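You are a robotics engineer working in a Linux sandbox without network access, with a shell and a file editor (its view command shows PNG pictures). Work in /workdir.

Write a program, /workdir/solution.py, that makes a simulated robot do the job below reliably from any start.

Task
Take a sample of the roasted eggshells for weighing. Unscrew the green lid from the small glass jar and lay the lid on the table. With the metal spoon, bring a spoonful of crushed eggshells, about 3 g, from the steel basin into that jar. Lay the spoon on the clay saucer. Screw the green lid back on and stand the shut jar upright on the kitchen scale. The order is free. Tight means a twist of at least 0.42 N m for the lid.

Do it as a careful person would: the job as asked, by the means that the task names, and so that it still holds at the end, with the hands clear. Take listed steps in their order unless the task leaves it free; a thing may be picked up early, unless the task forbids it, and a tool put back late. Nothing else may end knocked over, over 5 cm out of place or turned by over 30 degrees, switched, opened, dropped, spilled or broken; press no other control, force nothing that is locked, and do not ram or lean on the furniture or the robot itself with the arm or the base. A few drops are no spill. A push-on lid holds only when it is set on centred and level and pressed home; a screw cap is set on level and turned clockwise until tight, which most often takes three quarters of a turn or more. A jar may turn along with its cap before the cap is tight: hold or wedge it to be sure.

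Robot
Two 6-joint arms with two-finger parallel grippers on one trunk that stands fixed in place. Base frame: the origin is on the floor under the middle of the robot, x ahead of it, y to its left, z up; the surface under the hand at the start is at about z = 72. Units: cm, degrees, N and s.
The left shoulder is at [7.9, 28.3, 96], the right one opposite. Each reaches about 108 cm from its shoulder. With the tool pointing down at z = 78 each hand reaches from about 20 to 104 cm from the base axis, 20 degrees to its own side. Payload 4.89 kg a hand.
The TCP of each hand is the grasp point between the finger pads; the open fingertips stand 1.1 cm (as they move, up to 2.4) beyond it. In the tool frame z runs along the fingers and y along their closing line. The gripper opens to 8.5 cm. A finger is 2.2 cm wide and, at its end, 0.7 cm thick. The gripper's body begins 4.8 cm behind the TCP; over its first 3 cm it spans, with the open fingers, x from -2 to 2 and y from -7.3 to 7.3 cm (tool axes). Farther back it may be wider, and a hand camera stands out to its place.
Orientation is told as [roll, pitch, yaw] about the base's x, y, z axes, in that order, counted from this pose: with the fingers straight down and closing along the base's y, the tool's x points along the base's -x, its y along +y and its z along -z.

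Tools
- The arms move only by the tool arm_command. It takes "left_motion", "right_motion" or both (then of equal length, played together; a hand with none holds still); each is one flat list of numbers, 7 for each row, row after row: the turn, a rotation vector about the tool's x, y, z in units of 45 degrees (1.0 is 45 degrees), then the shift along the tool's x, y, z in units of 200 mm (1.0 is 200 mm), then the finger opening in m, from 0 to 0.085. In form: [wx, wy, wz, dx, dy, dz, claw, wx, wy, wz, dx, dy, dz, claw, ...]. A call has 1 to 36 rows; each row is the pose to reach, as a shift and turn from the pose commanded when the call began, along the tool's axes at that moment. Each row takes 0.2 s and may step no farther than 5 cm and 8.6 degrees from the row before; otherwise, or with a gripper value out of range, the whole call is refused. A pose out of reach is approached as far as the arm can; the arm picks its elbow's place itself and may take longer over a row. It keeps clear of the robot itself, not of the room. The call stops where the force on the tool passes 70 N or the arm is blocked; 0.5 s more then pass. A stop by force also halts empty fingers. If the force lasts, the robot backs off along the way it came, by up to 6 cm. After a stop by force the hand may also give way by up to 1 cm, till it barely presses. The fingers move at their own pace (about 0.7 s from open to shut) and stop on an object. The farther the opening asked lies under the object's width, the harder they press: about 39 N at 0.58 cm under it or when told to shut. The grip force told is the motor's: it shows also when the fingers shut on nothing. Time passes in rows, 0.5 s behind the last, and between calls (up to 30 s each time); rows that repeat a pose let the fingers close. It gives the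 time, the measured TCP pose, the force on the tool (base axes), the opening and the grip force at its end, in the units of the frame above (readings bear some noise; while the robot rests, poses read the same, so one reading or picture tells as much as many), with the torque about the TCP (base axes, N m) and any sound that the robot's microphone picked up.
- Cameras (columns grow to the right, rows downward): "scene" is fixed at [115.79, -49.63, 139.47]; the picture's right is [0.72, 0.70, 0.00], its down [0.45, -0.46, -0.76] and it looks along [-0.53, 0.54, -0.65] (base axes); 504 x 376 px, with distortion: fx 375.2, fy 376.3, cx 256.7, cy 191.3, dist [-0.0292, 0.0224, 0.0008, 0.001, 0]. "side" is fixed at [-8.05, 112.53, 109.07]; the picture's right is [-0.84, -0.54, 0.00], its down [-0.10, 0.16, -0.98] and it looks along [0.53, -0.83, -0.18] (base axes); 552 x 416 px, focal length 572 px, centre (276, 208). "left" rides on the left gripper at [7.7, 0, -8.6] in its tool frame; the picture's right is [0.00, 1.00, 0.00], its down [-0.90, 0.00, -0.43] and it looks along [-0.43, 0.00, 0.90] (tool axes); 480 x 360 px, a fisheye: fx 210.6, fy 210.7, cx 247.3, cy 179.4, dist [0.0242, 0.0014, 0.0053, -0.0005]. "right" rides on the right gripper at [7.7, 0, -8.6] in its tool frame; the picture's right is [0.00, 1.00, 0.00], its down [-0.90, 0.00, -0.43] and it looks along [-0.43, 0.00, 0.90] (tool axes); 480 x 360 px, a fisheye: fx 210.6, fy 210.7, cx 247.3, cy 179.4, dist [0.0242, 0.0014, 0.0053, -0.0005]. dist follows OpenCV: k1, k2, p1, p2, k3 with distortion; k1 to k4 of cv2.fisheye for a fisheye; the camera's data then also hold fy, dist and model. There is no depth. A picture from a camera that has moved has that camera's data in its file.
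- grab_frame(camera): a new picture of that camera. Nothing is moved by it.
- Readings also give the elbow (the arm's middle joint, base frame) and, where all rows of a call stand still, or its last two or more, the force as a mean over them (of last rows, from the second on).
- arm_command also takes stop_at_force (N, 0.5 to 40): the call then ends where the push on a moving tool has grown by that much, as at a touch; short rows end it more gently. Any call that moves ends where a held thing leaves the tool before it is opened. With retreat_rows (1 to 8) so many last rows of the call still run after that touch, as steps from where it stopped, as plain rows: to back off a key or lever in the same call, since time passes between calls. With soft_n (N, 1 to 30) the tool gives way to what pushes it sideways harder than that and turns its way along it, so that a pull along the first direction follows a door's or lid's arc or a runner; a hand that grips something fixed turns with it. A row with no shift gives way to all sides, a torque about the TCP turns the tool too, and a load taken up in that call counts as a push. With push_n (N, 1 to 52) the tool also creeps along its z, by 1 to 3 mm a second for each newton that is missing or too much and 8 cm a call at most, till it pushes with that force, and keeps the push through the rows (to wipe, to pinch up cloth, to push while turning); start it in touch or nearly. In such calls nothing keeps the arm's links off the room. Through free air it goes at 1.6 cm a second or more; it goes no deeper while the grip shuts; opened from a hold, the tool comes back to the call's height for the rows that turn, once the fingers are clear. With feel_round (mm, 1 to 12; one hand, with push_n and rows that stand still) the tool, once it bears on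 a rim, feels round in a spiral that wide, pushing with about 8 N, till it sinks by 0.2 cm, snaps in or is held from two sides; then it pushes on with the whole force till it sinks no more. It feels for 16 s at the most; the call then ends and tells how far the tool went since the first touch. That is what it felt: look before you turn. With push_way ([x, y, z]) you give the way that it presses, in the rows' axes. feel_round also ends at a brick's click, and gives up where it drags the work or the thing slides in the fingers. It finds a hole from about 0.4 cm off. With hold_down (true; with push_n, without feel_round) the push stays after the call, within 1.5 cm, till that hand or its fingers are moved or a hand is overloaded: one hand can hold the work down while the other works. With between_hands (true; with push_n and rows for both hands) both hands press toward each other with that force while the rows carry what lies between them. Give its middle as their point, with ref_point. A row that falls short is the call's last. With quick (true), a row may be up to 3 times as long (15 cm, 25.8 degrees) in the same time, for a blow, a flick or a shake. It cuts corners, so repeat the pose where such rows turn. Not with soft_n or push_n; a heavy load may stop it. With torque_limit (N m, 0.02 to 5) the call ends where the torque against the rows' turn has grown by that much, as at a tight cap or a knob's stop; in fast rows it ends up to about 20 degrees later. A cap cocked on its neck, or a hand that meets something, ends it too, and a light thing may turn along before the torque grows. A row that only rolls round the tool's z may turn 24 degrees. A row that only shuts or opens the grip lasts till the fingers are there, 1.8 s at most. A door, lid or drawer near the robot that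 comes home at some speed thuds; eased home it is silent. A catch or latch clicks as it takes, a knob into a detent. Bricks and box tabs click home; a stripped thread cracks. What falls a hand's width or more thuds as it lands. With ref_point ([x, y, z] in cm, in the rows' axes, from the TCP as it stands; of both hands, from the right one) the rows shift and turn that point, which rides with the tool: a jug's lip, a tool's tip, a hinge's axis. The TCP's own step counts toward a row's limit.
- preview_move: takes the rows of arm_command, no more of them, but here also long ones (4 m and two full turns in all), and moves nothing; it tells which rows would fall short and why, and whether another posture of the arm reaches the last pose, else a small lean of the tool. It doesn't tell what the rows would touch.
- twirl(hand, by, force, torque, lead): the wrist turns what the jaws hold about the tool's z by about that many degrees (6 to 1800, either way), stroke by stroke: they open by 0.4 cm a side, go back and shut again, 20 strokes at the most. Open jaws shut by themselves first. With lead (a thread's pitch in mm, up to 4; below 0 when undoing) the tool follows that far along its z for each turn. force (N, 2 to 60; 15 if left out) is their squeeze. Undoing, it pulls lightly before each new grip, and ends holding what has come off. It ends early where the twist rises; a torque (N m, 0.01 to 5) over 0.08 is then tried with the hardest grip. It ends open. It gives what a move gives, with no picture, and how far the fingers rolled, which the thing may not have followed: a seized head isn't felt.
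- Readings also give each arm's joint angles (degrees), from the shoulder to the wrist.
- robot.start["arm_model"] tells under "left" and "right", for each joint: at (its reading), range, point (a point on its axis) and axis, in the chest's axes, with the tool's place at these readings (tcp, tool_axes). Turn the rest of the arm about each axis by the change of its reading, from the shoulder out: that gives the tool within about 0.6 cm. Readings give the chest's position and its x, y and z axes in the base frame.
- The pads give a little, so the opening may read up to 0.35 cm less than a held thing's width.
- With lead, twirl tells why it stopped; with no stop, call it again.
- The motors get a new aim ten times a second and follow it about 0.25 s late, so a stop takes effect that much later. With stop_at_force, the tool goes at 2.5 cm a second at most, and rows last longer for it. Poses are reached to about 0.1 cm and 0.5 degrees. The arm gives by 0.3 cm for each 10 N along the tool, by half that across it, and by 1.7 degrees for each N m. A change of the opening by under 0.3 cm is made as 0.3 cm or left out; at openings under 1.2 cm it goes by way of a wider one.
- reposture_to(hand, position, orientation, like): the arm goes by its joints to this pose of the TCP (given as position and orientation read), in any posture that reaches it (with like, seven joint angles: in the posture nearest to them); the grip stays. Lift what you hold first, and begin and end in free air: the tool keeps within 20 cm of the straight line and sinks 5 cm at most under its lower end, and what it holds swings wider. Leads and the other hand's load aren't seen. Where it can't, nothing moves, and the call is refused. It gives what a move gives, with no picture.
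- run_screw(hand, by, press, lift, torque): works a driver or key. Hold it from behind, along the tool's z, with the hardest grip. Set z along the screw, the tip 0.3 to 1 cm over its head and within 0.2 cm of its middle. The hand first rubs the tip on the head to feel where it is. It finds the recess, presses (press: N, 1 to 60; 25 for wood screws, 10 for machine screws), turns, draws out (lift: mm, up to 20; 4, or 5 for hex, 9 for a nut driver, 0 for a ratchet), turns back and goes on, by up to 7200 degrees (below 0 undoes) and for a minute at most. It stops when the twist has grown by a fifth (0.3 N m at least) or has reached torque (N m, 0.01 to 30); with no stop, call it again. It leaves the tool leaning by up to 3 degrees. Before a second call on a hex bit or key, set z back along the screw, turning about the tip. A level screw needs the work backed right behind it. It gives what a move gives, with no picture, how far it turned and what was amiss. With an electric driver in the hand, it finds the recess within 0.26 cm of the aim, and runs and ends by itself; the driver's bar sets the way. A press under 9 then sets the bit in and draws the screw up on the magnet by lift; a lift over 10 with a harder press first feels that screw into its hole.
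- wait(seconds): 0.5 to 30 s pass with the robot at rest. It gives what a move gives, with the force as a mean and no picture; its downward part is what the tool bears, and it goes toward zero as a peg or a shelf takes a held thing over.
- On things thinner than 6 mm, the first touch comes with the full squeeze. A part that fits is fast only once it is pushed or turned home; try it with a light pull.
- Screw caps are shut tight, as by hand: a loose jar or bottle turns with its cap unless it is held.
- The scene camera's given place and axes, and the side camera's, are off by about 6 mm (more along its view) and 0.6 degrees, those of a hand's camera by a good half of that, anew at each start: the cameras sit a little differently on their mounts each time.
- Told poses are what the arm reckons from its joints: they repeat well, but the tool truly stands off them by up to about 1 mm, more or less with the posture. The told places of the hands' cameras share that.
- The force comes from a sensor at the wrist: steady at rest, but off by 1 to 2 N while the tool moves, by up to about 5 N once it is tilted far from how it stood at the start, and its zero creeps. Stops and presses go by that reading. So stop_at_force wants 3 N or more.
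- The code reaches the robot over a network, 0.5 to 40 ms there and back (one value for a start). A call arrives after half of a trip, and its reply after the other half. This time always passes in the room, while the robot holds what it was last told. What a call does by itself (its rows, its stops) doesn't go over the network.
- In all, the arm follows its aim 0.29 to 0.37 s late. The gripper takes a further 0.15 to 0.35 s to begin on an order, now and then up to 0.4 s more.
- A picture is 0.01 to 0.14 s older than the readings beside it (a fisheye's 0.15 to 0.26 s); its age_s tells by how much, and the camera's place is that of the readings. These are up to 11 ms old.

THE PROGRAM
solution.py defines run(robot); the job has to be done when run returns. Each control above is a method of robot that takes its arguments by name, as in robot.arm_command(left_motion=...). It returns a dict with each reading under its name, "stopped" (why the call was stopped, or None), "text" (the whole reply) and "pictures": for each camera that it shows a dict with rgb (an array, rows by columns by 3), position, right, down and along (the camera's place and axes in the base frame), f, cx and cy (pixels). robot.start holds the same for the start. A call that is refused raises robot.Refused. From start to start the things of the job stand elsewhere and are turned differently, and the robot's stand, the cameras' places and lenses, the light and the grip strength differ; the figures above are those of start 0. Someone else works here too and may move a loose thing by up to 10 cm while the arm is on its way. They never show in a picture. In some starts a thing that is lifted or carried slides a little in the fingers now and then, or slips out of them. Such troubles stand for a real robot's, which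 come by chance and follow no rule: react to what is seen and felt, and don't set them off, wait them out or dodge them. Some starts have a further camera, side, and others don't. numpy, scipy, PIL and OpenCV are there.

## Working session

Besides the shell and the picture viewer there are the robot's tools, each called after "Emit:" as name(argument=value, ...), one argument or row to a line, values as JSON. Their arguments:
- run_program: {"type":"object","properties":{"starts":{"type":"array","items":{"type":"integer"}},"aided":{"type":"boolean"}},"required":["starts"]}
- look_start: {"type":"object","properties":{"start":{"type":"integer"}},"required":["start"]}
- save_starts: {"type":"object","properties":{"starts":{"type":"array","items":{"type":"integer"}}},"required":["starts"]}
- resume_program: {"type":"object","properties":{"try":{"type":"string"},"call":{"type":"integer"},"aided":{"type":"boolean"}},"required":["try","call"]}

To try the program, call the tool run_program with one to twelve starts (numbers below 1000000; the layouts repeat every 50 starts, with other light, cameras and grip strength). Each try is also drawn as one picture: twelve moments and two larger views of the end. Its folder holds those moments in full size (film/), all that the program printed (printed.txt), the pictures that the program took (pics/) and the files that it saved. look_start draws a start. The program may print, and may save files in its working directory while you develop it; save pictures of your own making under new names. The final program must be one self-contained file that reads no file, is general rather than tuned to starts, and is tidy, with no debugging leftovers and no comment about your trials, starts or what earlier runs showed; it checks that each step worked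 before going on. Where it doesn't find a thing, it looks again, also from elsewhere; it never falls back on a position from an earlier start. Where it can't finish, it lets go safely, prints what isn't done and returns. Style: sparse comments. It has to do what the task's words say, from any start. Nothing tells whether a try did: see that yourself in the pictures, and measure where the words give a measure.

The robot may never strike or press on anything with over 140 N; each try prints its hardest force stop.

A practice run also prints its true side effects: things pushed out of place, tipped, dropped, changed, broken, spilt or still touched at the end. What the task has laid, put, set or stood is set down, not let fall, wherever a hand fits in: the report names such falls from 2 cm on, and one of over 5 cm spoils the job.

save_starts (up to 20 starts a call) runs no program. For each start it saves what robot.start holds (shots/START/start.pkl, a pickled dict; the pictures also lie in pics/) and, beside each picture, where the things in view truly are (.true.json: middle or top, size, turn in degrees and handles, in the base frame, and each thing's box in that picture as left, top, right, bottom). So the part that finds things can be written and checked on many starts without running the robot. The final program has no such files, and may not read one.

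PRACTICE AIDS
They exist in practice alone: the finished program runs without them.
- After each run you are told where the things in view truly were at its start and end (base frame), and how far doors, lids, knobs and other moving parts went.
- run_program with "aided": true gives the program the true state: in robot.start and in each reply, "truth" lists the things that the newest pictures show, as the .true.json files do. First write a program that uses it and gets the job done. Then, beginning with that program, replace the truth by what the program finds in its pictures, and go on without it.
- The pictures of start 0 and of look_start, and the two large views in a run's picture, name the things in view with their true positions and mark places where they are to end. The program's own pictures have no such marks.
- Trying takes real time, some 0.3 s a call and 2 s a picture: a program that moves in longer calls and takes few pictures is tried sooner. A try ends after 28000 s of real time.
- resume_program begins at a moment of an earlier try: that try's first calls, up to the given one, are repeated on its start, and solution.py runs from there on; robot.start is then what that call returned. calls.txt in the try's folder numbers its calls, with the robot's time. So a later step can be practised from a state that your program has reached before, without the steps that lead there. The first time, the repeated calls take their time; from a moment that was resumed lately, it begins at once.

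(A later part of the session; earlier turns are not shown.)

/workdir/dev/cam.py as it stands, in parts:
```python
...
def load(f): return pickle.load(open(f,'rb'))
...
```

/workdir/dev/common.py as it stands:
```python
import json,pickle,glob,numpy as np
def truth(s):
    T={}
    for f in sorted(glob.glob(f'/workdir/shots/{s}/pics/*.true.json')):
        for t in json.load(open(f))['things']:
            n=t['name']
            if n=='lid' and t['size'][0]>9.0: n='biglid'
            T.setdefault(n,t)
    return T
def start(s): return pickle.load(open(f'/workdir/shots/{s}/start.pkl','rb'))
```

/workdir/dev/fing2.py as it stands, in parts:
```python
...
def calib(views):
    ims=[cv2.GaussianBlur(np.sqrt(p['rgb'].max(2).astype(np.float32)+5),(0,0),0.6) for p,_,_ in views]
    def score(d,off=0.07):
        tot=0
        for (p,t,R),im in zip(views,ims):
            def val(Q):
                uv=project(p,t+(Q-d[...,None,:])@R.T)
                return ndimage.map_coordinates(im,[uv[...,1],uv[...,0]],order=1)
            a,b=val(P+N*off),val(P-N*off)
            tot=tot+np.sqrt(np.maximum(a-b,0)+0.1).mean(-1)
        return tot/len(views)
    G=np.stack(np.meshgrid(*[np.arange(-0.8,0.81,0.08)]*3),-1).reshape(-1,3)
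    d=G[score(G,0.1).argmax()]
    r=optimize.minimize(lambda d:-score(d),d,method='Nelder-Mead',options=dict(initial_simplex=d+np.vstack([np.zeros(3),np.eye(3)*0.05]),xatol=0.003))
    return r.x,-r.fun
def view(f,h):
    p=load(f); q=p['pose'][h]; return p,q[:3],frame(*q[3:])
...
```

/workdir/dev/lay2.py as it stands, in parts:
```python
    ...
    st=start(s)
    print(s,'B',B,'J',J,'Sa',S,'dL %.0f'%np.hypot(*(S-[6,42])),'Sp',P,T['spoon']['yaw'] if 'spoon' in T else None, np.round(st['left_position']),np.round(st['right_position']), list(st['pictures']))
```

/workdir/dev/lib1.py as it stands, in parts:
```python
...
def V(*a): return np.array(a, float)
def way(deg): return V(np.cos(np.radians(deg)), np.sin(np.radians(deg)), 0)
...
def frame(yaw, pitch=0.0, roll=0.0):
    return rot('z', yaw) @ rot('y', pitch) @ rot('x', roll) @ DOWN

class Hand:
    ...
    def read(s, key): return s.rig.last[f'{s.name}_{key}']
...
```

View /workdir/dev/m.png

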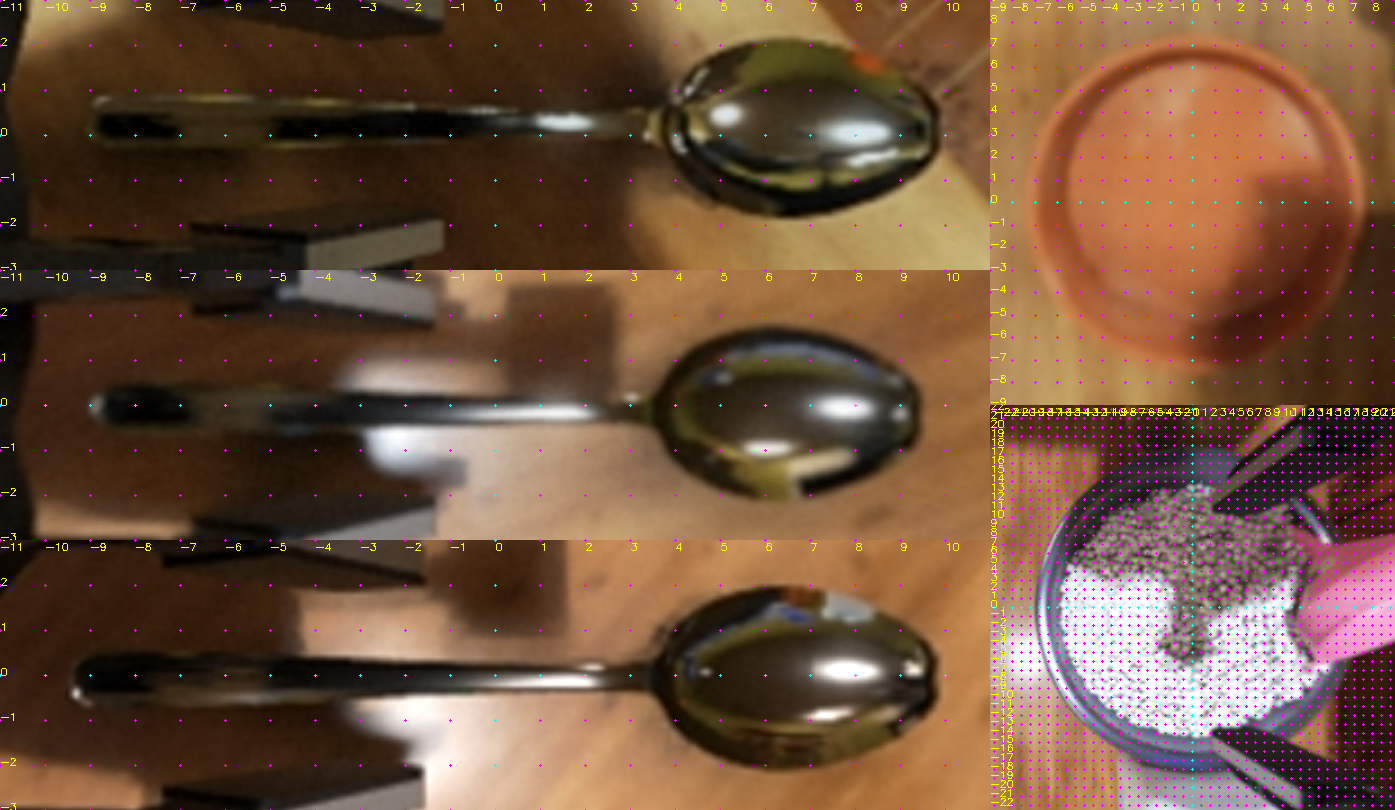

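```bash
cd /workdir/dev; cat > t.py <<'E'
from common import *
from cam import *
from lib1 import *
U,Vv=np.meshgrid(np.arange(-1.3,1.3,0.005),np.arange(-1,1,0.005))
acc=0;n=0;L=[]
for s in range(40):
    st=start(s)
    for h in ('left','right'):
        p=st['pictures'][h]; L.append((p['f'],p['cx'],p['cy'],*p['rgb'].shape[:2],p.get('model')=='fisheye'))
        im=cv2.remap(p['rgb'],(p['cx']+p['f']*U).astype(np.float32),(p['cy']+p['f']*Vv).astype(np.float32),1).astype(float)
        acc=acc+((im.max(2)<75)&(im[...,0]-im[...,2]<16)); n+=1
L=np.array(L); print(L.min(0),L.max(0))
im=cv2.cvtColor((255*np.sqrt(acc/n)).astype(np.uint8),cv2.COLOR_GRAY2BGR)
for i in range(0,520,20):
    for j in range(0,400,20): cv2.circle(im,(i,j),1,(0,0,255) if i!=260 and j!=200 else (0,255,0),-1)
cv2.imwrite('m.png',cv2.resize(im,None,fx=2,fy=2))
g=[]
for s in range(40):
    T=truth(s); J=V(*T['sample jar']['centre']); S=V(*T['plant saucer']['centre']); sp=T['spoon']; P=V(*sp['centre'])+np.linspace(-9.45,9.45,50)[:,None]*way(sp['yaw']); B=V(*T['steel basin']['centre'])
    g.append([np.linalg.norm((P-J)[:,:2],axis=1).min(),np.linalg.norm((P-S)[:,:2],axis=1).min(),np.linalg.norm((P-B)[:,:2],axis=1).min(),np.linalg.norm((J-S)[:2]),np.linalg.norm((J-B)[:2]),B[0]-6.3-J[0],T['kitchen scale']['yaw']])
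print(np.sort(np.array(g),0)[[0,1,2,3,-1]].round(1))
E
python3 t.py
```

```text
[210.6 247.3 179.4 360.  480.    1. ] [210.6 247.3 179.4 360.  480.    1. ]
[[  8.3  11.7  22.1  19.3  25.3   8.2 -88. ]
 [ 10.8  15.8  25.4  19.3  26.6   9.8 -88. ]
 [ 12.   20.5  27.4  19.5  27.7  12.8 -88. ]
 [ 12.9  23.9  28.2  19.5  28.6  13.3 -88. ]
 [ 49.5  80.9  49.5  62.6  55.3  37.6 -88. ]]
```

View /workdir/dev/m.png

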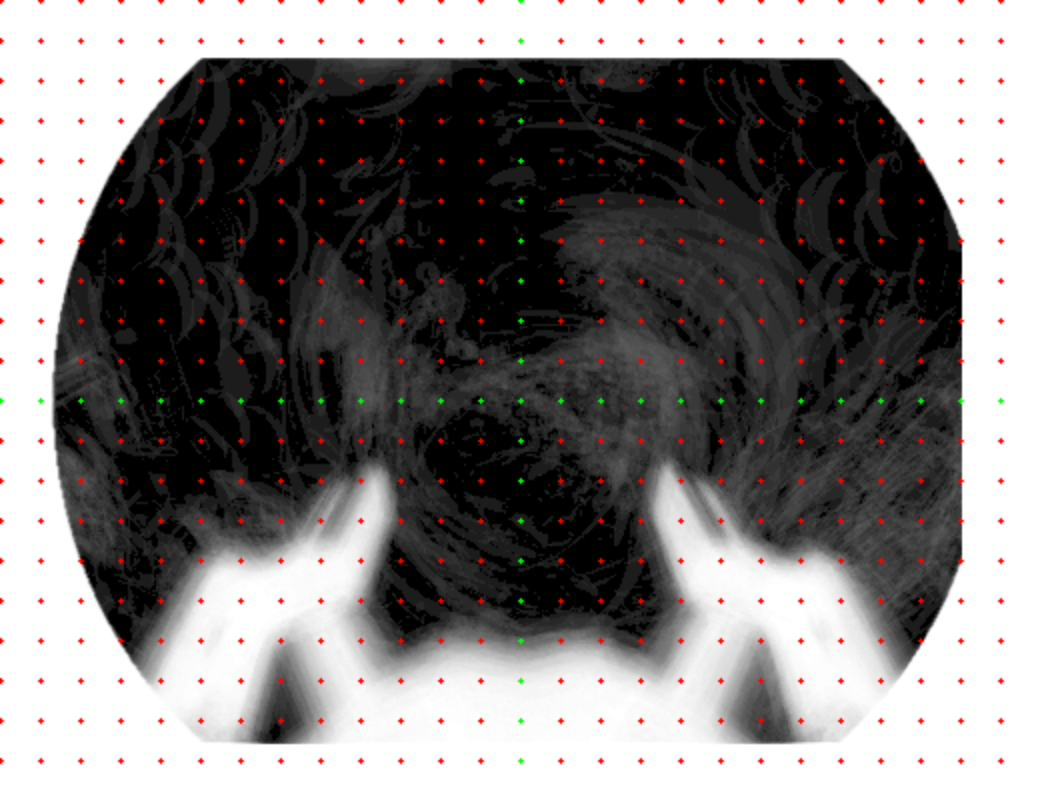

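```bash
mkdir -p /workdir/dev/src && cd /workdir/dev && cat > src/a_base.py <<'E'
"""Spoon a 3 g sample of eggshells into the small jar, shut it and stand it on the scale.

Lengths are in cm and angles in degrees, in the base frame.
"""
from collections import namedtuple

import cv2
import numpy as np
from scipy import ndimage, optimize
from scipy.spatial.transform import Rotation

TABLE = 72.0
LID_RADIUS, LID_HEIGHT = 3.55, 1.5
JAR_RADIUS, JAR_HEIGHT = 4.2, 11.1
SAUCER_RADIUS, SAUCER_HEIGHT = 7.45, 2.7
BASIN_RADIUS, BASIN_HEIGHT = 17.9, 10.0
SCALE_HEIGHT = 1.8
SPOON_HALF = 9.45
OPEN = 8.5
UP = np.array([0.0, 0.0, 1.0])


def vec(*values):
    return np.array(values, float)


def at(point, z):
    return vec(point[0], point[1], z)


def way(angle):
    return vec(np.cos(np.radians(angle)), np.sin(np.radians(angle)), 0)


def bearing(vector):
    return np.degrees(np.arctan2(vector[1], vector[0]))


def apart(a, b):
    return np.linalg.norm(np.asarray(a)[..., :2] - np.asarray(b)[..., :2], axis=-1)


def wrap(angle, about=0.0):
    return (angle - about + 180) % 360 - 180 + about


def turned(yaw, pitch=0.0, roll=0.0):
    return Rotation.from_euler('ZYX', [yaw, pitch, roll], degrees=True).as_matrix()


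def tool_axes(pose):
    return turned(*pose[3:]) * [-1, 1, -1]


E
cat > src/b_vision.py <<'E'
# ---------------------------------------------------------------- seeing

# Half outline of the open gripper in a hand camera, in focal lengths from the picture's centre.
GRIPPER = np.array([(0, .55), (.3, .57), (.35, .5), (.3, .25), (.33, .13), (.48, .16), (.6, .34),
                    (.8, .35), (1, .66), (1, 1), (0, 1)])


class View:
    """A picture of a hand's fisheye camera, with three cues: light, warmth and visibility."""

    def __init__(self, picture, shift=0.0):
        self.rgb = np.asarray(picture['rgb'], np.float32)
        self.position = np.asarray(picture['position'], float) + shift
        self.axes = np.array([picture[k] for k in ('right', 'down', 'along')], float)
        self.focal = vec(picture['f'], picture.get('fy', picture['f']))
        self.centre = vec(picture['cx'], picture['cy'])
        self.lens = [*picture['dist'][3::-1], 1]
        smooth = cv2.GaussianBlur(self.rgb, (0, 0), 0.6)
        clear = np.zeros(self.rgb.shape[:2], np.float32)
        cv2.circle(clear, self.centre.astype(int).tolist(), int(1.13 * self.focal[0]), 1, -1)
        for side in (-1, 1):
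            cv2.fillPoly(clear, [np.int32(self.centre + GRIPPER * [side, 1] * self.focal)], 0)
        self.cues = np.dstack([np.log(smooth.mean(2) + 10),
                               np.log((smooth[..., 0] + 8) / (smooth[..., 1] + 8)), clear])

    def project(self, points):
        local = (points - self.position) @ self.axes.T
        radius = np.hypot(local[..., :1], local[..., 1:2]) + 1e-9
        angle = np.arctan2(radius, local[..., 2:])
        return self.centre + self.focal * local[..., :2] * angle * np.polyval(self.lens, angle ** 2) / radius

    def sample(self, points, image=None):
        where = np.moveaxis(self.project(points)[..., ::-1], -1, 0)
        layers = np.moveaxis(self.cues if image is None else image, -1, 0)
        return np.array([ndimage.map_coordinates(layer, where, order=1) for layer in layers])


def step_up(value, scale):
    return value / (np.abs(value) + scale)


def metal_edge(inner, outer):
    on_wood = np.clip(outer[1] / 0.12, 0.3, 1)
    grey = np.clip((0.55 - inner[1]) / 0.2, 0, 1) * np.clip((0.3 + inner[1]) / 0.15, 0, 1)
    return on_wood * grey * (step_up(outer[1] - inner[1], 0.08) + step_up(np.abs(outer[0] - inner[0]), 0.3)) / 2


def green_edge(inner, outer):
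    return np.clip((outer[1] - inner[1]) / 1.2, 0, None) * np.clip(-inner[1] / 0.25, 0, 1)


def clay_edge(inner, outer):
    return step_up(inner[1] - outer[1], 0.15) * np.clip(outer[1] / 0.1, 0.3, 1)


# An outline: points, their outward normals, how an edge of it looks, and the turns to try.
Shape = namedtuple('Shape', 'points normals edge turns cell least')
Sighting = namedtuple('Sighting', 'place yaw score')


def outline(points):
    points = np.array(points, float)
    along = np.roll(points, -1, 0) - np.roll(points, 1, 0)
    normals = np.cross(along, UP)
    return points, normals / np.linalg.norm(normals, axis=1, keepdims=True)


def circle(radius, height, count):
    return outline([at(radius * way(a), height) for a in np.arange(count) * 360 / count])


def spoon_outline():
    handle = [(x, np.interp(x, [-9, -7, -3, 2.5], [.5, .55, .48, .29]),
               np.interp(x, [-9.4, -3, 2], [.2, .9, 1.6])) for x in np.arange(-8.6, 2.6, 1.0)]
    bowl = [(6.45 - 3 * np.cos(a), 1.92 * np.sin(a) * (1 + 0.1 * np.cos(a)), 1.25)
            for a in np.radians(np.arange(37.5, 180, 15))]
    halves = []
    for half in (np.array(handle), np.array(bowl)):
        normals = np.cross(UP, np.gradient(half, axis=0))
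        normals /= np.linalg.norm(normals, axis=1, keepdims=True)
        halves += [np.stack([half, normals]) * [1, side, 1] for side in (-1, 1)]
    return np.concatenate(halves, axis=1)


def rectangle(length, width, height):
    points, normals = [], []
    for angle, out, half in ((0, length, width), (90, width, length), (180, length, width), (270, width, length)):
        for t in np.linspace(2 - half / 2, half / 2 - 2, 10):
            points.append(at(way(angle) * out / 2 + way(angle + 90) * t, height))
            normals.append(way(angle))
    return np.array(points), np.array(normals)


SPOON = Shape(*spoon_outline(), metal_edge, range(0, 360, 3), 0.25, 0.27)
SCALE = Shape(*rectangle(22, 17, SCALE_HEIGHT), metal_edge, range(-90, 90, 3), 0.4, 0.27)
BASIN = Shape(*circle(BASIN_RADIUS, BASIN_HEIGHT, 90), metal_edge, [0], 0.4, 0.25)
SAUCER = Shape(*circle(SAUCER_RADIUS, SAUCER_HEIGHT, 48), clay_edge, [0], 0.35, 0.25)
LOOSE_LID = Shape(*circle(LID_RADIUS, LID_HEIGHT, 48), green_edge, [0], 0.3, 0.25)
JAR_LID = Shape(*circle(LID_RADIUS, JAR_HEIGHT, 48), green_edge, [0], 0.3, 0.25)


def match(view, edge, points, normals, gap):
    inner, outer = view.sample(points - gap * normals), view.sample(points + gap * normals)
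    seen = inner[2] * outer[2]
    return (seen * edge(inner, outer)).sum(-1) / np.maximum(seen.sum(-1), 0.75 * seen.shape[-1])


def climb(score, start, steps):
    simplex = start + np.vstack([np.zeros(len(start)), np.diag(steps)])
    best = optimize.minimize(lambda x: -score(x), start, method='Nelder-Mead',
                             options={'initial_simplex': simplex, 'xatol': 0.01, 'fatol': 1e-3})
    return best.x, -best.fun


def scan(view, shape, around, reach):
    """The place and turn on a grid round a point at which the outline fits best."""
    cell, height = shape.cell, TABLE + shape.points[:, 2].mean()
    half, rim = int(reach / cell), int(apart(shape.points, 0 * UP).max() / cell) + 3
    axis = np.arange(-half - rim, half + rim + 1) * cell
    grid = at(around, height) + np.stack(np.broadcast_arrays(axis[:, None], axis, 0), -1)
    cues = view.sample(grid)

    def shifted(offset):
        i, j = rim + np.rint(offset[:2] / cell).astype(int)
        return cues[:, i:i + 2 * half + 1, j:j + 2 * half + 1]

    best = Sighting(None, 0, -np.inf)
    for yaw in shape.turns:
        total = count = 0
        for point, normal in zip(shape.points @ turned(yaw).T, shape.normals @ turned(yaw).T):
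            inner, outer = shifted(point - 1.2 * cell * normal), shifted(point + 1.5 * cell * normal)
            seen = inner[2] * outer[2]
            total, count = total + seen * shape.edge(inner, outer), count + seen
        score = total / np.maximum(count, 0.75 * len(shape.points))
        i, j = np.unravel_index(score.argmax(), score.shape)
        if score[i, j] > best.score:
            best = Sighting(at(grid[rim + i, rim + j], TABLE), yaw, score[i, j])
    return best


def find(view, shape, around, reach):
    rough = scan(view, shape, around, reach)
    if rough.score < shape.least:
        return None
    fine = max(0.12, np.linalg.norm(view.position - rough.place) / 170)
    pose = np.r_[rough.place[:2], rough.yaw]
    for gap in (max(fine, shape.cell), fine):
        def score(x):
            turn = turned(x[2] if len(shape.turns) > 1 else 0).T
            return match(view, shape.edge, at(x, TABLE) + shape.points @ turn, shape.normals @ turn, gap)
        pose, _ = climb(score, pose, [gap, gap, 1.5])
    return Sighting(at(pose, TABLE), pose[2], rough.score)


E
cat > vt.py <<'E'
import sys,glob,pickle,time
exec(open('src/a_base.py').read()+open('src/b_vision.py').read())
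from common import truth,start
np.set_printoptions(precision=2,suppress=True,linewidth=200)
def tr(T,name):
    for t in T or []:
        if t['name']==name and not (name=='lid' and t['size'][0]>9): return t
def items(pat='*',shots=True):
    if shots:
      for s in range(40):
        st=start(s); T=list(truth(s).values())
        for h in ('left','right'): yield f's{s}{h[0]}',st['pictures'][h],T
    for f in sorted(glob.glob(f'../runs/{pat}.pkl')):
        p=pickle.load(open(f,'rb'))
        if p.get('model')=='fisheye': yield f[8:-4],p,p['truth']
SH={'spoon':(SPOON,'spoon'),'scale':(SCALE,'kitchen scale'),'basin':(BASIN,'steel basin'),'saucer':(SAUCER,'plant saucer'),'lid':(JAR_LID,'sample jar'),'loose':(LOOSE_LID,'lid')}
if __name__=='__main__':
    shape,name=SH[sys.argv[1]]; shape=shape._replace(least=-1); reach=float(sys.argv[2]); R=[]
    for n,p,T in items(sys.argv[3],len(sys.argv)<5):
        t=tr(T,name)
        if not t: continue
        v=View(p); c=at(t['centre'],TABLE); yaw=t['yaw']+(90 if name=='kitchen scale' else 0)
        vis=v.sample(c+shape.points@turned(yaw).T)[2].mean()
        ang=np.degrees(np.arctan2(apart(c,v.position),v.position[2]-TABLE-shape.points[0,2]))
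        if vis<0.6 or ang>48: continue
        t0=time.time(); s=find(v,shape,c+np.random.uniform(-.5,.5,3)*reach,reach)
        e=apart(s.place,c); R.append((s.score,e))
        if e>1.2 or s.score<0.36 or len(sys.argv)>=5: print(n,'vis %.2f ang %.0f'%(vis,ang),'err',(s.place-c)[:2],'%.1f'%(wrap(s.yaw-yaw) if len(shape.turns)>1 else 0),'score %.2f'%s.score,'%.1fs'%(time.time()-t0))
    R=np.array(R); ok=R[:,1]<1.5
    print(len(R),'ok',ok.sum(),'score pct',np.percentile(R[ok,0],[0,10,50,100]),'err',np.percentile(R[ok,1],[50,90]))
E
for k in lid saucer basin; do echo $k; python3 vt.py $k 30 '00[79]*/[lr][12]'; done
```

```text
lid
s0r vis 1.00 ang 47 err [-0.25 -1.17] 0.0 score 0.44 0.0s
s7l vis 1.00 ang 27 err [ 0.08 -0.13] 0.0 score 0.30 0.0s
s12l vis 1.00 ang 47 err [0.34 0.28] 0.0 score 0.27 0.0s
s13l vis 0.62 ang 38 err [-0.04  0.26] 0.0 score 0.32 0.0s
s13r vis 1.00 ang 45 err [-0.65  1.34] 0.0 score 0.57 0.0s
s15l vis 1.00 ang 24 err [-0.57  0.32] 0.0 score 0.28 0.0s
s16l vis 1.00 ang 35 err [-0.17  0.44] 0.0 score 0.35 0.0s
s18l vis 1.00 ang 9 err [0.04 0.17] 0.0 score 0.15 0.0s
s23r vis 1.00 ang 36 err [-0.6  -0.31] 0.0 score 0.33 0.0s
007_start2/l2 vis 0.78 ang 45 err [-1.12  0.65] 0.0 score 0.53 0.0s
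007_start70/l2 vis 1.00 ang 16 err [-0.61  0.08] 0.0 score 0.36 0.0s
007_start75/r2 vis 1.00 ang 35 err [ 0.45 -1.16] 0.0 score 0.55 0.0s
009_start11/r1 vis 1.00 ang 35 err [ 0.58 -0.58] 0.0 score 0.35 0.0s
009_start25/r2 vis 1.00 ang 44 err [-0.34 -1.48] 0.0 score 0.53 0.0s
009_start31/r2 vis 0.85 ang 45 err [-1.21 -1.16] 0.0 score 0.57 0.0s
66 ok 64 score pct [0.15 0.35 0.48 0.63] err [0.6  1.11]
saucer
007_start75/r1 vis 1.00 ang 30 err [ 0.71 -1.19] 0.0 score 0.54 0.0s
009_start25/l2 vis 0.79 ang 47 err [-1.33  0.12] 0.0 score 0.49 0.0s
009_start25/r2 vis 0.67 ang 36 err [-0.98 -1.68] 0.0 score 0.45 0.0s
54 ok 53 score pct [0.38 0.47 0.55 0.69] err [0.58 1.14]
basin
009_start11/l1 vis 0.82 ang 27 err [ 0.03 -0.05] 0.0 score 0.35 0.0s
36 ok 36 score pct [0.35 0.42 0.48 0.57] err [0.38 0.66]
```

```bash
cd /workdir/dev; (python3 vt.py scale 25 '00[79]*/[lr][12]' > o1.txt &  python3 vt.py spoon 20 '00[79]*/[lr][12]' > o2.txt; wait); cat o1.txt o2.txt
```

```text
53 ok 53 score pct [0.45 0.5  0.58 0.69] err [0.44 0.7 ]
s9l vis 1.00 ang 8 err [-11.05 -16.46] 177.1 score 0.30 0.6s
s11l vis 0.70 ang 24 err [-1.42  0.86] -0.7 score 0.37 0.7s
s13r vis 0.78 ang 48 err [-9.32 -7.08] -89.0 score 0.31 0.6s
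s15l vis 0.94 ang 40 err [-1.47 -0.53] 0.5 score 0.38 0.7s
s23l vis 0.75 ang 26 err [-4.01 -1.07] 155.3 score 0.35 0.6s
s28l vis 1.00 ang 11 err [12.3   4.24] -174.0 score 0.39 0.6s
s30l vis 1.00 ang 11 err [-7.84 -8.1 ] 0.1 score 0.38 0.6s
007_start51/r2 vis 1.00 ang 40 err [-1.    0.73] 2.2 score 0.43 0.6s
007_start64/r2 vis 1.00 ang 37 err [-1.48  0.69] 2.0 score 0.44 0.6s
007_start70/l1 vis 1.00 ang 41 err [0.26 0.14] 2.3 score 0.36 0.6s
007_start84/l2 vis 1.00 ang 24 err [-1.43  0.23] 4.7 score 0.41 0.6s
009_start11/l2 vis 1.00 ang 6 err [25.29  1.  ] -59.9 score 0.37 0.6s
009_start38/l2 vis 1.00 ang 6 err [-11.1   -6.28] -136.4 score 0.39 0.6s
46 ok 36 score pct [0.36 0.39 0.44 0.59] err [0.54 0.86]
```

```bash
cd /workdir/dev; cat > vs.py <<'E'
from vt import *
shape,name=SH[sys.argv[1]]; shape=shape._replace(least=-1); want=sys.argv[3:]; ims=[]
def get(w):
    if '/' in w: p=pickle.load(open(f'../runs/{w}.pkl','rb')); return p,p['truth']
    s=int(w[1:-1]); return start(s)['pictures']['left' if w[-1]=='l' else 'right'],list(truth(s).values())
for w in want:
    p,T=get(w); t=tr(T,name); v=View(p); c=at(t['centre'],TABLE)
    s=find(v,shape,c,float(sys.argv[2])); im=cv2.resize(p['rgb'][:,:,::-1],None,fx=3,fy=3,interpolation=cv2.INTER_CUBIC)
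    uv=v.project(s.place+shape.points@turned(s.yaw).T)*3+1
    for u in uv: cv2.circle(im,np.int32(u).tolist(),1,(255,0,255),-1)
    m=np.int32(uv.mean(0)); im=cv2.copyMakeBorder(im,200,200,200,200,0)[m[1]:m[1]+400,m[0]:m[0]+400].copy()
    cv2.putText(im,w+' %.2f'%s.score,(5,15),0,0.5,(0,255,255),1); ims.append(im)
while len(ims)%4: ims.append(ims[0]*0)
cv2.imwrite('m.png',np.vstack([np.hstack(ims[i:i+4]) for i in range(0,len(ims),4)]))
E
python3 vs.py spoon 28 s9l s11l s15l s28l s30l 007_start84/l2 009_start11/l2 009_start38/l2
```

```text
(no output)
```

View /workdir/dev/m.png

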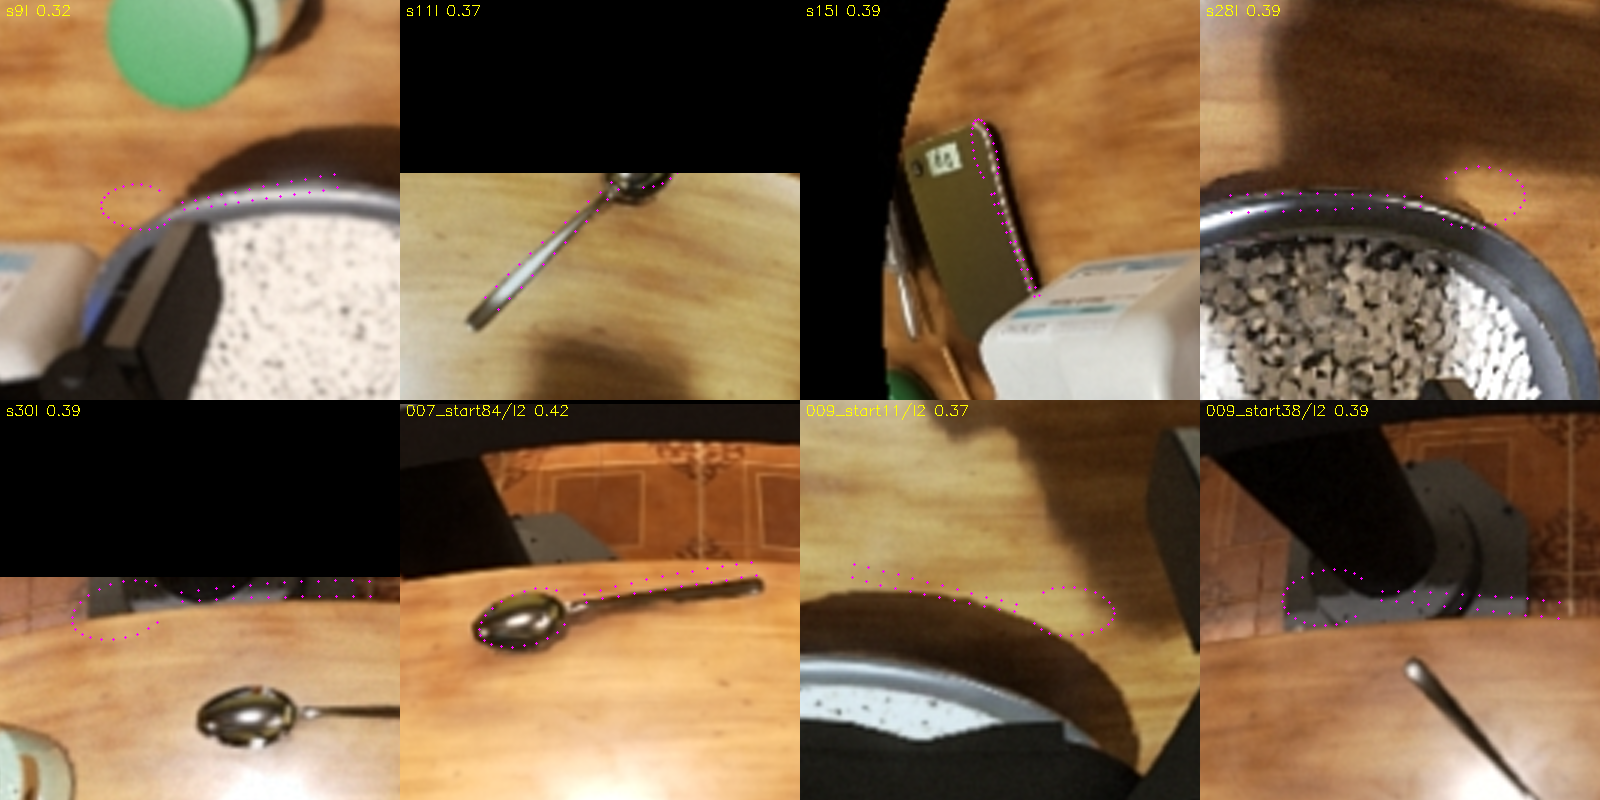

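```bash
cd /workdir/dev; python3 - <<'E'
s=open('src/b_vision.py').read()
s=s.replace('''def metal_edge(inner, outer):''','''def spoon_edge(inner, outer, across):
    darker = np.minimum(outer[0], across[0]) - inner[0]
    lighter = inner[0] - np.maximum(outer[0], across[0])
    wood = np.minimum(outer[1], across[1])
    on_wood = np.clip(np.maximum(wood / 0.15, np.minimum(outer[0], across[0]) - 4.3), 0.3, 1)
    contrast = step_up(np.maximum(np.maximum(darker, lighter), 0), 0.25)
    return on_wood * (contrast + step_up(np.maximum(wood - inner[1], -0.015), 0.07)) / 2


def metal_edge(inner, outer, across):''')
s=s.replace('green_edge(inner, outer)','green_edge(inner, outer, across)').replace('clay_edge(inner, outer)','clay_edge(inner, outer, across)')
s=s.replace('''def match(view, edge, points, normals, gap):
    inner, outer = view.sample(points - gap * normals), view.sample(points + gap * normals)
    seen = inner[2] * outer[2]
    return (seen * edge(inner, outer)).sum(-1) / np.maximum(seen.sum(-1), 0.75 * seen.shape[-1])
''','''def probes(shape, gap):
    """Points just inside the outline, just outside it, and outside it on the other side."""
    inner = shape.points - np.minimum(gap, apart(shape.points * [0, 1, 0], UP) + abs(shape.normals[:, 0]))[:, None] * shape.normals
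    outer = shape.points + 1.2 * gap * shape.normals
    return np.array([inner, outer, outer * [1, -1, 1]])


def match(view, shape, place, turn, gap):
    inner, outer, across = np.swapaxes(view.sample(place + probes(shape, gap) @ turn.T), 0, 1)
    seen = inner[2] * outer[2]
    return (seen * shape.edge(inner, outer, across)).sum() / max(seen.sum(), 0.75 * len(seen))
''')
s=s.replace('''        for point, normal in zip(shape.points @ turned(yaw).T, shape.normals @ turned(yaw).T):
            inner, outer = shifted(point - 1.2 * cell * normal), shifted(point + 1.5 * cell * normal)
''','''        for points in zip(*probes(shape, 1.4 * cell) @ turned(yaw).T):
            inner, outer, across = map(shifted, points)
''').replace('shape.edge(inner, outer), count','shape.edge(inner, outer, across), count')
s=s.replace('''            turn = turned(x[2] if len(shape.turns) > 1 else 0).T
            return match(view, shape.edge, at(x, TABLE) + shape.points @ turn, shape.normals @ turn, gap)
''','''            return match(view, shape, at(x, TABLE), turned(x[2] if len(shape.turns) > 1 else 0), gap)
''')
open('src/b_vision.py','w').write(s)
E
cat > vneg.py <<'E'
from vt import *
# best false score: paint the true thing as unseen
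shape,name=SH[sys.argv[1]]; R=[]
for n,p,T in items(sys.argv[2],len(sys.argv)<4):
    t=tr(T,name)
    if not t: continue
    v=View(p); c=at(t['centre'],TABLE); yaw=t['yaw']+(90 if name=='kitchen scale' else 0)
    m=v.cues[...,2].copy(); P=c+probes(shape,1.5)[1]@turned(yaw).T
    cv2.fillConvexPoly(m,cv2.convexHull(np.int32(v.project(P))),0); v.cues[...,2]=m
    s=scan(v,shape,v.position,32); R.append((round(float(s.score),2),n,s.place[:2].round()))
R.sort(key=lambda r:r[0]); print(len(R),R[len(R)//2],*R[-6:],sep='\n')
E
(python3 vneg.py spoon '00[79]*/[lr][12]' > o1.txt &  python3 vt.py spoon 28 '00[79]*/[lr][12]' > o2.txt; wait); cat o1.txt o2.txt
```

```text
128
(0.37, '007_start75/r1', array([ 75., -44.]))
(0.47, 's7r', array([ 78., -44.]))
(0.47, '007_start51/l1', array([92., 39.]))
(0.47, '007_start64/l1', array([93., 40.]))
(0.48, 's3r', array([ 94., -42.]))
(0.48, 's22r', array([ 76., -50.]))
(0.5, '009_start17/r1', array([ 94., -37.]))
s9l vis 1.00 ang 8 err [-11.05 -16.42] 177.1 score 0.32 1.0s
s11l vis 0.70 ang 24 err [-1.31  0.67] -0.4 score 0.38 1.1s
s13r vis 0.78 ang 48 err [-9.38 -6.07] -88.0 score 0.33 1.1s
s15l vis 0.94 ang 40 err [-1.43 -0.54] 0.8 score 0.39 1.1s
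s21l vis 0.95 ang 16 err [-7.1  -2.69] -53.1 score 0.45 1.1s
s23l vis 0.75 ang 26 err [27.34 -6.95] 33.6 score 0.40 1.1s
s28l vis 1.00 ang 11 err [12.32  4.22] -173.9 score 0.42 1.1s
s30l vis 1.00 ang 11 err [-7.72 -8.04] 1.1 score 0.42 1.1s
007_start51/r2 vis 1.00 ang 40 err [-0.98  0.73] 2.4 score 0.47 1.1s
007_start64/r2 vis 1.00 ang 37 err [-1.51  0.73] 2.1 score 0.46 1.1s
007_start84/l2 vis 1.00 ang 24 err [-1.43  0.24] 4.8 score 0.45 1.1s
009_start11/l2 vis 1.00 ang 6 err [ -9.37 -10.35] 127.0 score 0.36 1.1s
009_start38/l2 vis 1.00 ang 6 err [-11.11  -6.28] -136.3 score 0.42 1.1s
46 ok 36 score pct [0.38 0.4  0.47 0.6 ] err [0.59 0.88]
```

```bash
cd /workdir/dev; sed -i 's/SPOON = Shape(\*spoon_outline(), metal_edge/SPOON = Shape(*spoon_outline(), spoon_edge/' src/b_vision.py; (python3 vneg.py spoon '00[79]*/[lr][12]' > o1.txt &  python3 vt.py spoon 28 '00[79]*/[lr][12]' > o2.txt; wait); cat o1.txt o2.txt
```

```text
128
(0.3, '009_start31/r2', array([ 19., -37.]))
(0.44, 's5r', array([87.,  3.]))
(0.44, '009_start4/r1', array([80.,  2.]))
(0.46, 's3r', array([ 94., -42.]))
(0.46, '007_start84/r1', array([ 89., -37.]))
(0.46, '009_start17/r1', array([ 94., -37.]))
(0.48, 's28l', array([77., -7.]))
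s5l vis 1.00 ang 22 err [-0.52 -0.2 ] 0.3 score 0.25 1.5s
s8r vis 1.00 ang 46 err [ 0.29 -0.64] -1.5 score 0.36 1.5s
s9l vis 1.00 ang 8 err [-0.15 -0.12] 0.4 score 0.31 1.5s
s11l vis 0.70 ang 24 err [-1.25  0.75] -0.2 score 0.31 1.5s
s12l vis 1.00 ang 38 err [-0.22  0.07] 1.4 score 0.32 1.5s
s13r vis 0.78 ang 48 err [-9.07 -8.97] -88.2 score 0.26 1.5s
s15l vis 0.94 ang 40 err [-1.24 -0.24] 0.1 score 0.36 1.5s
s21l vis 0.95 ang 16 err [ 0.17 -0.05] -0.2 score 0.30 1.5s
s21r vis 1.00 ang 43 err [ 0.22 -0.82] 0.5 score 0.33 1.5s
s23l vis 0.75 ang 26 err [-0.48 -0.09] 0.1 score 0.27 1.5s
s30l vis 1.00 ang 11 err [ 0.14 -0.06] -1.1 score 0.28 1.5s
007_start2/l2 vis 0.75 ang 16 err [-32.81   8.95] -122.3 score 0.38 1.5s
007_start51/r2 vis 1.00 ang 40 err [-0.97  0.71] 2.0 score 0.34 1.5s
007_start70/l1 vis 1.00 ang 41 err [0.34 0.24] 1.7 score 0.35 1.6s
009_start11/l2 vis 1.00 ang 6 err [-17.41  38.26] 48.6 score 0.36 1.5s
009_start38/l2 vis 1.00 ang 6 err [-0.42 -0.29] -0.2 score 0.35 1.4s
46 ok 43 score pct [0.25 0.31 0.41 0.55] err [0.46 0.84]
```

```bash
cd /workdir/dev; cat > vfeat.py <<'E'
from vt import *
shape,name=SH['spoon']; shape=shape._replace(least=-1)
def feats(v,s):
    T=turned(s.yaw).T; i,o,a=np.swapaxes(v.sample(s.place+probes(shape,0.35)@T),0,1); o2=v.sample(s.place+probes(shape,1.1)[1]@T)
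    b=shape.points[:,0]>3; e=shape.edge(i,o,a)
    core=v.sample(s.place+np.concatenate([(shape.points[b]-[6.4,0,1.25])*k+[6.4,0,1.25] for k in (.2,.5,.75)])@T)
    return np.array([s.score,e[b].mean(),e[~b].mean(),(o2[0][b].mean()-core[0].mean()),(o2[1][b].mean()-core[1].mean()),core[1].mean(),core[1].std(),o2[1].mean(),o2[1].min(),o2[1].max(),np.abs(o2[1]-o[1]).mean()])
part=int(sys.argv[1]); out=[]
for k,(n,p,T) in enumerate(list(items('00[79]*/[lr][12]'))+list(items('00[359]*/sp[78]*',False))):
    t=tr(T,name)
    if not t or k%2!=part: continue
    v=View(p); c=at(t['centre'],TABLE); yaw=t['yaw']
    vis=v.sample(c+shape.points@turned(yaw).T)[2].mean()
    if vis>0.9: out.append((1,n,feats(v,find(v,shape._replace(turns=[yaw-2,yaw,yaw+2]),c,1.5))))
    m=v.cues[...,2].copy(); P=c+probes(shape,1.5)[1]@turned(yaw).T
    cv2.fillConvexPoly(m,cv2.convexHull(np.int32(v.project(P))),0); v.cues[...,2]=m
    s=find(v,shape,vec(45,v.position[1]),25); out.append((0,n+str(s.place[:2].round()),feats(v,s)))
pickle.dump(out,open(f'f{part}.pk','wb'))
E
python3 vfeat.py 0 & python3 vfeat.py 1; wait; cat > t.py <<'E'
import pickle,numpy as np
np.set_printoptions(precision=2,suppress=True,linewidth=200)
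o=pickle.load(open('f0.pk','rb'))+pickle.load(open('f1.pk','rb'))
print('score bowl handle dark greyer corewarm corestd o2 o2min o2max rough')
for c in (1,0):
    F=np.array([f for k,n,f in o if k==c]); print(c,len(F)); print(np.percentile(F,[0,5,50,95,100],axis=0))
for k,n,f in sorted([x for x in o if x[0]==0],key=lambda x:-x[2][0])[:12]: print(n,f)
for k,n,f in sorted([x for x in o if x[0]==1],key=lambda x:x[2][0])[:8]: print(n,f)
E
python3 t.py
```

```text
score bowl handle dark greyer corewarm corestd o2 o2min o2max rough
1 68
[[ 0.1  -0.01  0.09 -0.76 -0.13 -0.8   0.01 -0.05 -0.83  0.28  0.02]
 [ 0.18  0.22  0.2  -0.19  0.01  0.01  0.05  0.14 -0.55  0.36  0.02]
 [ 0.41  0.48  0.36  0.52  0.17  0.15  0.07  0.34  0.14  0.5   0.04]
 [ 0.58  0.64  0.6   0.79  0.29  0.23  0.1   0.45  0.32  0.58  0.06]
 [ 0.62  0.68  0.63  1.05  0.32  0.35  0.29  0.49  0.46  0.61  0.1 ]]
0 148
[[ 0.16 -0.03 -0.02 -1.46 -0.2  -0.11  0.   -0.   -0.17  0.13  0.02]
 [ 0.18  0.03  0.01 -0.97 -0.06 -0.02  0.01  0.14 -0.07  0.35  0.02]
 [ 0.25  0.22  0.23 -0.35  0.11  0.13  0.04  0.28  0.02  0.49  0.05]
 [ 0.35  0.45  0.51  0.33  0.27  0.44  0.14  0.46  0.26  0.68  0.1 ]
 [ 0.39  0.55  0.55  1.47  0.34  0.56  0.22  0.53  0.44  0.81  0.17]]
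009_start25/sp79[28. 58.] [ 0.39 -0.03  0.49 -0.35 -0.11  0.34  0.04  0.35 -0.    0.54  0.05]
009_start4/sp78[21. 51.] [ 0.38  0.06  0.48  0.41 -0.01  0.33  0.09  0.4   0.18  0.53  0.05]
009_start31/sp88[26. 39.] [ 0.37  0.22  0.43 -0.38  0.1   0.28  0.06  0.47  0.17  0.6   0.05]
007_start70/l2[20. 32.] [ 0.37  0.1   0.55 -0.74  0.05  0.12  0.05  0.4   0.    0.68  0.03]
009_start31/l2[20. 30.] [ 0.36  0.18  0.48  0.53  0.02  0.17  0.07  0.38 -0.01  0.61  0.04]
007_start2/l2[20. 30.] [ 0.36  0.09  0.51 -0.68  0.04  0.06  0.07  0.32 -0.    0.56  0.02]
009_start38/sp79[21. 49.] [ 0.36  0.01  0.52 -0.9  -0.13  0.39  0.22  0.4   0.    0.69  0.06]
s18r[ 70. -48.] [ 0.35  0.51 -0.02 -1.04  0.24  0.09  0.02  0.24  0.01  0.47  0.08]
009_start38/l2[20. 30.] [0.35 0.08 0.55 0.33 0.05 0.24 0.12 0.44 0.06 0.66 0.03]
009_start25/l2[25. 30.] [ 0.35  0.05  0.51 -0.07 -0.05  0.26  0.04  0.38 -0.02  0.6   0.04]
005_start3/sp82[21. 68.] [ 0.35  0.    0.51 -0.14  0.02  0.49  0.04  0.51  0.44  0.58  0.04]
009_start4/sp79[20. 53.] [0.34 0.08 0.3  0.32 0.02 0.29 0.05 0.4  0.17 0.54 0.05]
009_start38/r2 [ 0.1   0.16  0.11  0.33  0.19 -0.22  0.29  0.12 -0.81  0.39  0.06]
s23r [ 0.13  0.27  0.09  0.65 -0.01  0.35  0.12  0.35  0.24  0.61  0.05]
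007_start2/r1 [ 0.14 -0.01  0.3   0.05  0.28 -0.8   0.01 -0.05 -0.83  0.39  0.1 ]
007_start75/r2 [0.18 0.35 0.32 0.22 0.28 0.13 0.07 0.41 0.29 0.51 0.07]
s19r [0.19 0.23 0.2  0.06 0.2  0.21 0.08 0.47 0.27 0.58 0.06]
s2r [ 0.24  0.21  0.3   0.52 -0.13  0.02  0.25  0.14 -0.82  0.39  0.04]
007_start2/r2 [ 0.24  0.22  0.33  0.63 -0.13  0.13  0.06  0.19 -0.82  0.38  0.07]
s5l [0.26 0.3  0.21 0.72 0.08 0.2  0.08 0.29 0.17 0.54 0.04]
```

```bash
cd /workdir/dev; python3 - <<'E'
s=open('src/b_vision.py').read()
old=s[s.index("    best = Sighting(None, 0, -np.inf)"):s.index("        i, j = np.unravel_index")]
new='''    def support(part):
        total = count = 0
        for points in part:
            inner, outer, across = map(shifted, points)
            seen = inner[2] * outer[2]
            total, count = total + seen * shape.edge(inner, outer, across), count + seen
        return np.maximum(total, 0) / np.maximum(count, 0.75 * len(part))

    best = Sighting(None, 0, -np.inf)
    parts = np.array_split(np.swapaxes(probes(shape, 1.4 * cell), 0, 1), shape.parts)
    for yaw in shape.turns:
        score = np.prod([support(part @ turned(yaw).T) for part in parts], axis=0) ** (1 / shape.parts)
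'''
s=s.replace(old,new)
s=s.replace("'points normals edge turns cell least')","'points normals edge turns cell least parts', defaults=[1])")
s=s.replace("range(0, 360, 3), 0.25, 0.27)","range(0, 360, 3), 0.25, 0.24, parts=2)")
s=s.replace("np.arange(-8.6, 2.6, 1.0)","np.linspace(-8.6, 2.4, 11)").replace("np.radians(np.arange(37.5, 180, 15))","np.radians(np.linspace(33, 173, 11))")
open('src/b_vision.py','w').write(s)
E
python3 vfeat.py 0 & python3 vfeat.py 1; wait; python3 t.py | tail -33
```

```text
score bowl handle dark greyer corewarm corestd o2 o2min o2max rough
1 68
[[ 0.08  0.05  0.1  -0.64 -0.13 -0.62  0.04  0.04 -0.83  0.28  0.02]
 [ 0.19  0.22  0.2  -0.21  0.01  0.03  0.05  0.14 -0.55  0.35  0.02]
 [ 0.39  0.48  0.36  0.52  0.17  0.15  0.07  0.34  0.14  0.5   0.04]
 [ 0.57  0.62  0.57  0.8   0.3   0.23  0.11  0.46  0.33  0.58  0.06]
 [ 0.62  0.65  0.65  1.07  0.35  0.37  0.31  0.49  0.45  0.63  0.08]]
0 148
[[ 0.14 -0.02  0.06 -1.33 -0.17 -0.11  0.01  0.05 -0.37  0.24  0.02]
 [ 0.16  0.09  0.1  -0.8  -0.07 -0.01  0.01  0.14 -0.09  0.36  0.03]
 [ 0.21  0.21  0.21 -0.28  0.08  0.18  0.04  0.28  0.04  0.51  0.05]
 [ 0.29  0.39  0.45  0.34  0.23  0.5   0.13  0.49  0.33  0.68  0.09]
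 [ 0.32  0.5   0.53  1.06  0.29  0.57  0.17  0.55  0.45  0.85  0.15]]
009_start25/sp78[24. 39.] [ 0.32  0.3   0.26 -0.54 -0.02  0.44  0.04  0.4   0.22  0.57  0.05]
s18r[ 70. -49.] [ 0.32  0.47  0.2  -0.98  0.24  0.09  0.02  0.25  0.02  0.46  0.08]
s37r[ 70. -43.] [ 0.31  0.5   0.23 -0.93  0.22  0.09  0.02  0.23 -0.    0.48  0.05]
007_start70/l2[26. 32.] [ 0.3   0.2   0.48 -0.05  0.01  0.54  0.07  0.55  0.41  0.64  0.04]
009_start38/sp78[25. 40.] [0.3  0.09 0.37 0.03 0.01 0.54 0.05 0.53 0.45 0.61 0.04]
009_start31/l2[20. 30.] [ 0.3   0.2   0.5   0.54  0.03  0.18  0.08  0.38 -0.02  0.61  0.04]
009_start17/sp79[28. 32.] [0.3  0.15 0.35 1.06 0.13 0.26 0.07 0.46 0.16 0.59 0.08]
009_start11/sp79[25. 37.] [ 0.3   0.15  0.29 -1.14 -0.1   0.35  0.05  0.28  0.    0.47  0.1 ]
007_start75/l2[25. 30.] [ 0.29  0.23  0.28 -0.22 -0.07  0.48  0.07  0.42  0.09  0.58  0.05]
007_start64/r2[ 66. -24.] [ 0.29  0.28  0.21 -0.34  0.2   0.07  0.03  0.28  0.13  0.43  0.11]
s7r[ 70. -43.] [ 0.29  0.38  0.26 -0.46  0.21  0.07  0.01  0.25  0.05  0.49  0.07]
009_start17/sp88[21. 18.] [0.29 0.27 0.11 0.83 0.21 0.13 0.09 0.28 0.07 0.64 0.08]
007_start2/r1 [ 0.08  0.05  0.22  0.04  0.35 -0.62  0.31  0.04 -0.83  0.39  0.06]
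s23r [ 0.08  0.25  0.1   0.74 -0.05  0.37  0.12  0.33  0.21  0.63  0.05]
009_start38/r2 [ 0.09  0.16  0.11  0.34  0.2  -0.25  0.3   0.1  -0.82  0.39  0.05]
s19r [0.19 0.22 0.19 0.04 0.2  0.21 0.08 0.46 0.27 0.57 0.06]
007_start75/r2 [0.19 0.35 0.32 0.29 0.27 0.14 0.07 0.4  0.29 0.51 0.07]
s2r [ 0.23  0.22  0.29  0.47 -0.13  0.06  0.17  0.14 -0.82  0.39  0.04]
007_start2/r2 [ 0.24  0.21  0.35  0.63 -0.09  0.13  0.07  0.2  -0.81  0.38  0.08]
s5l [0.24 0.29 0.2  0.68 0.09 0.19 0.07 0.29 0.17 0.52 0.04]
```

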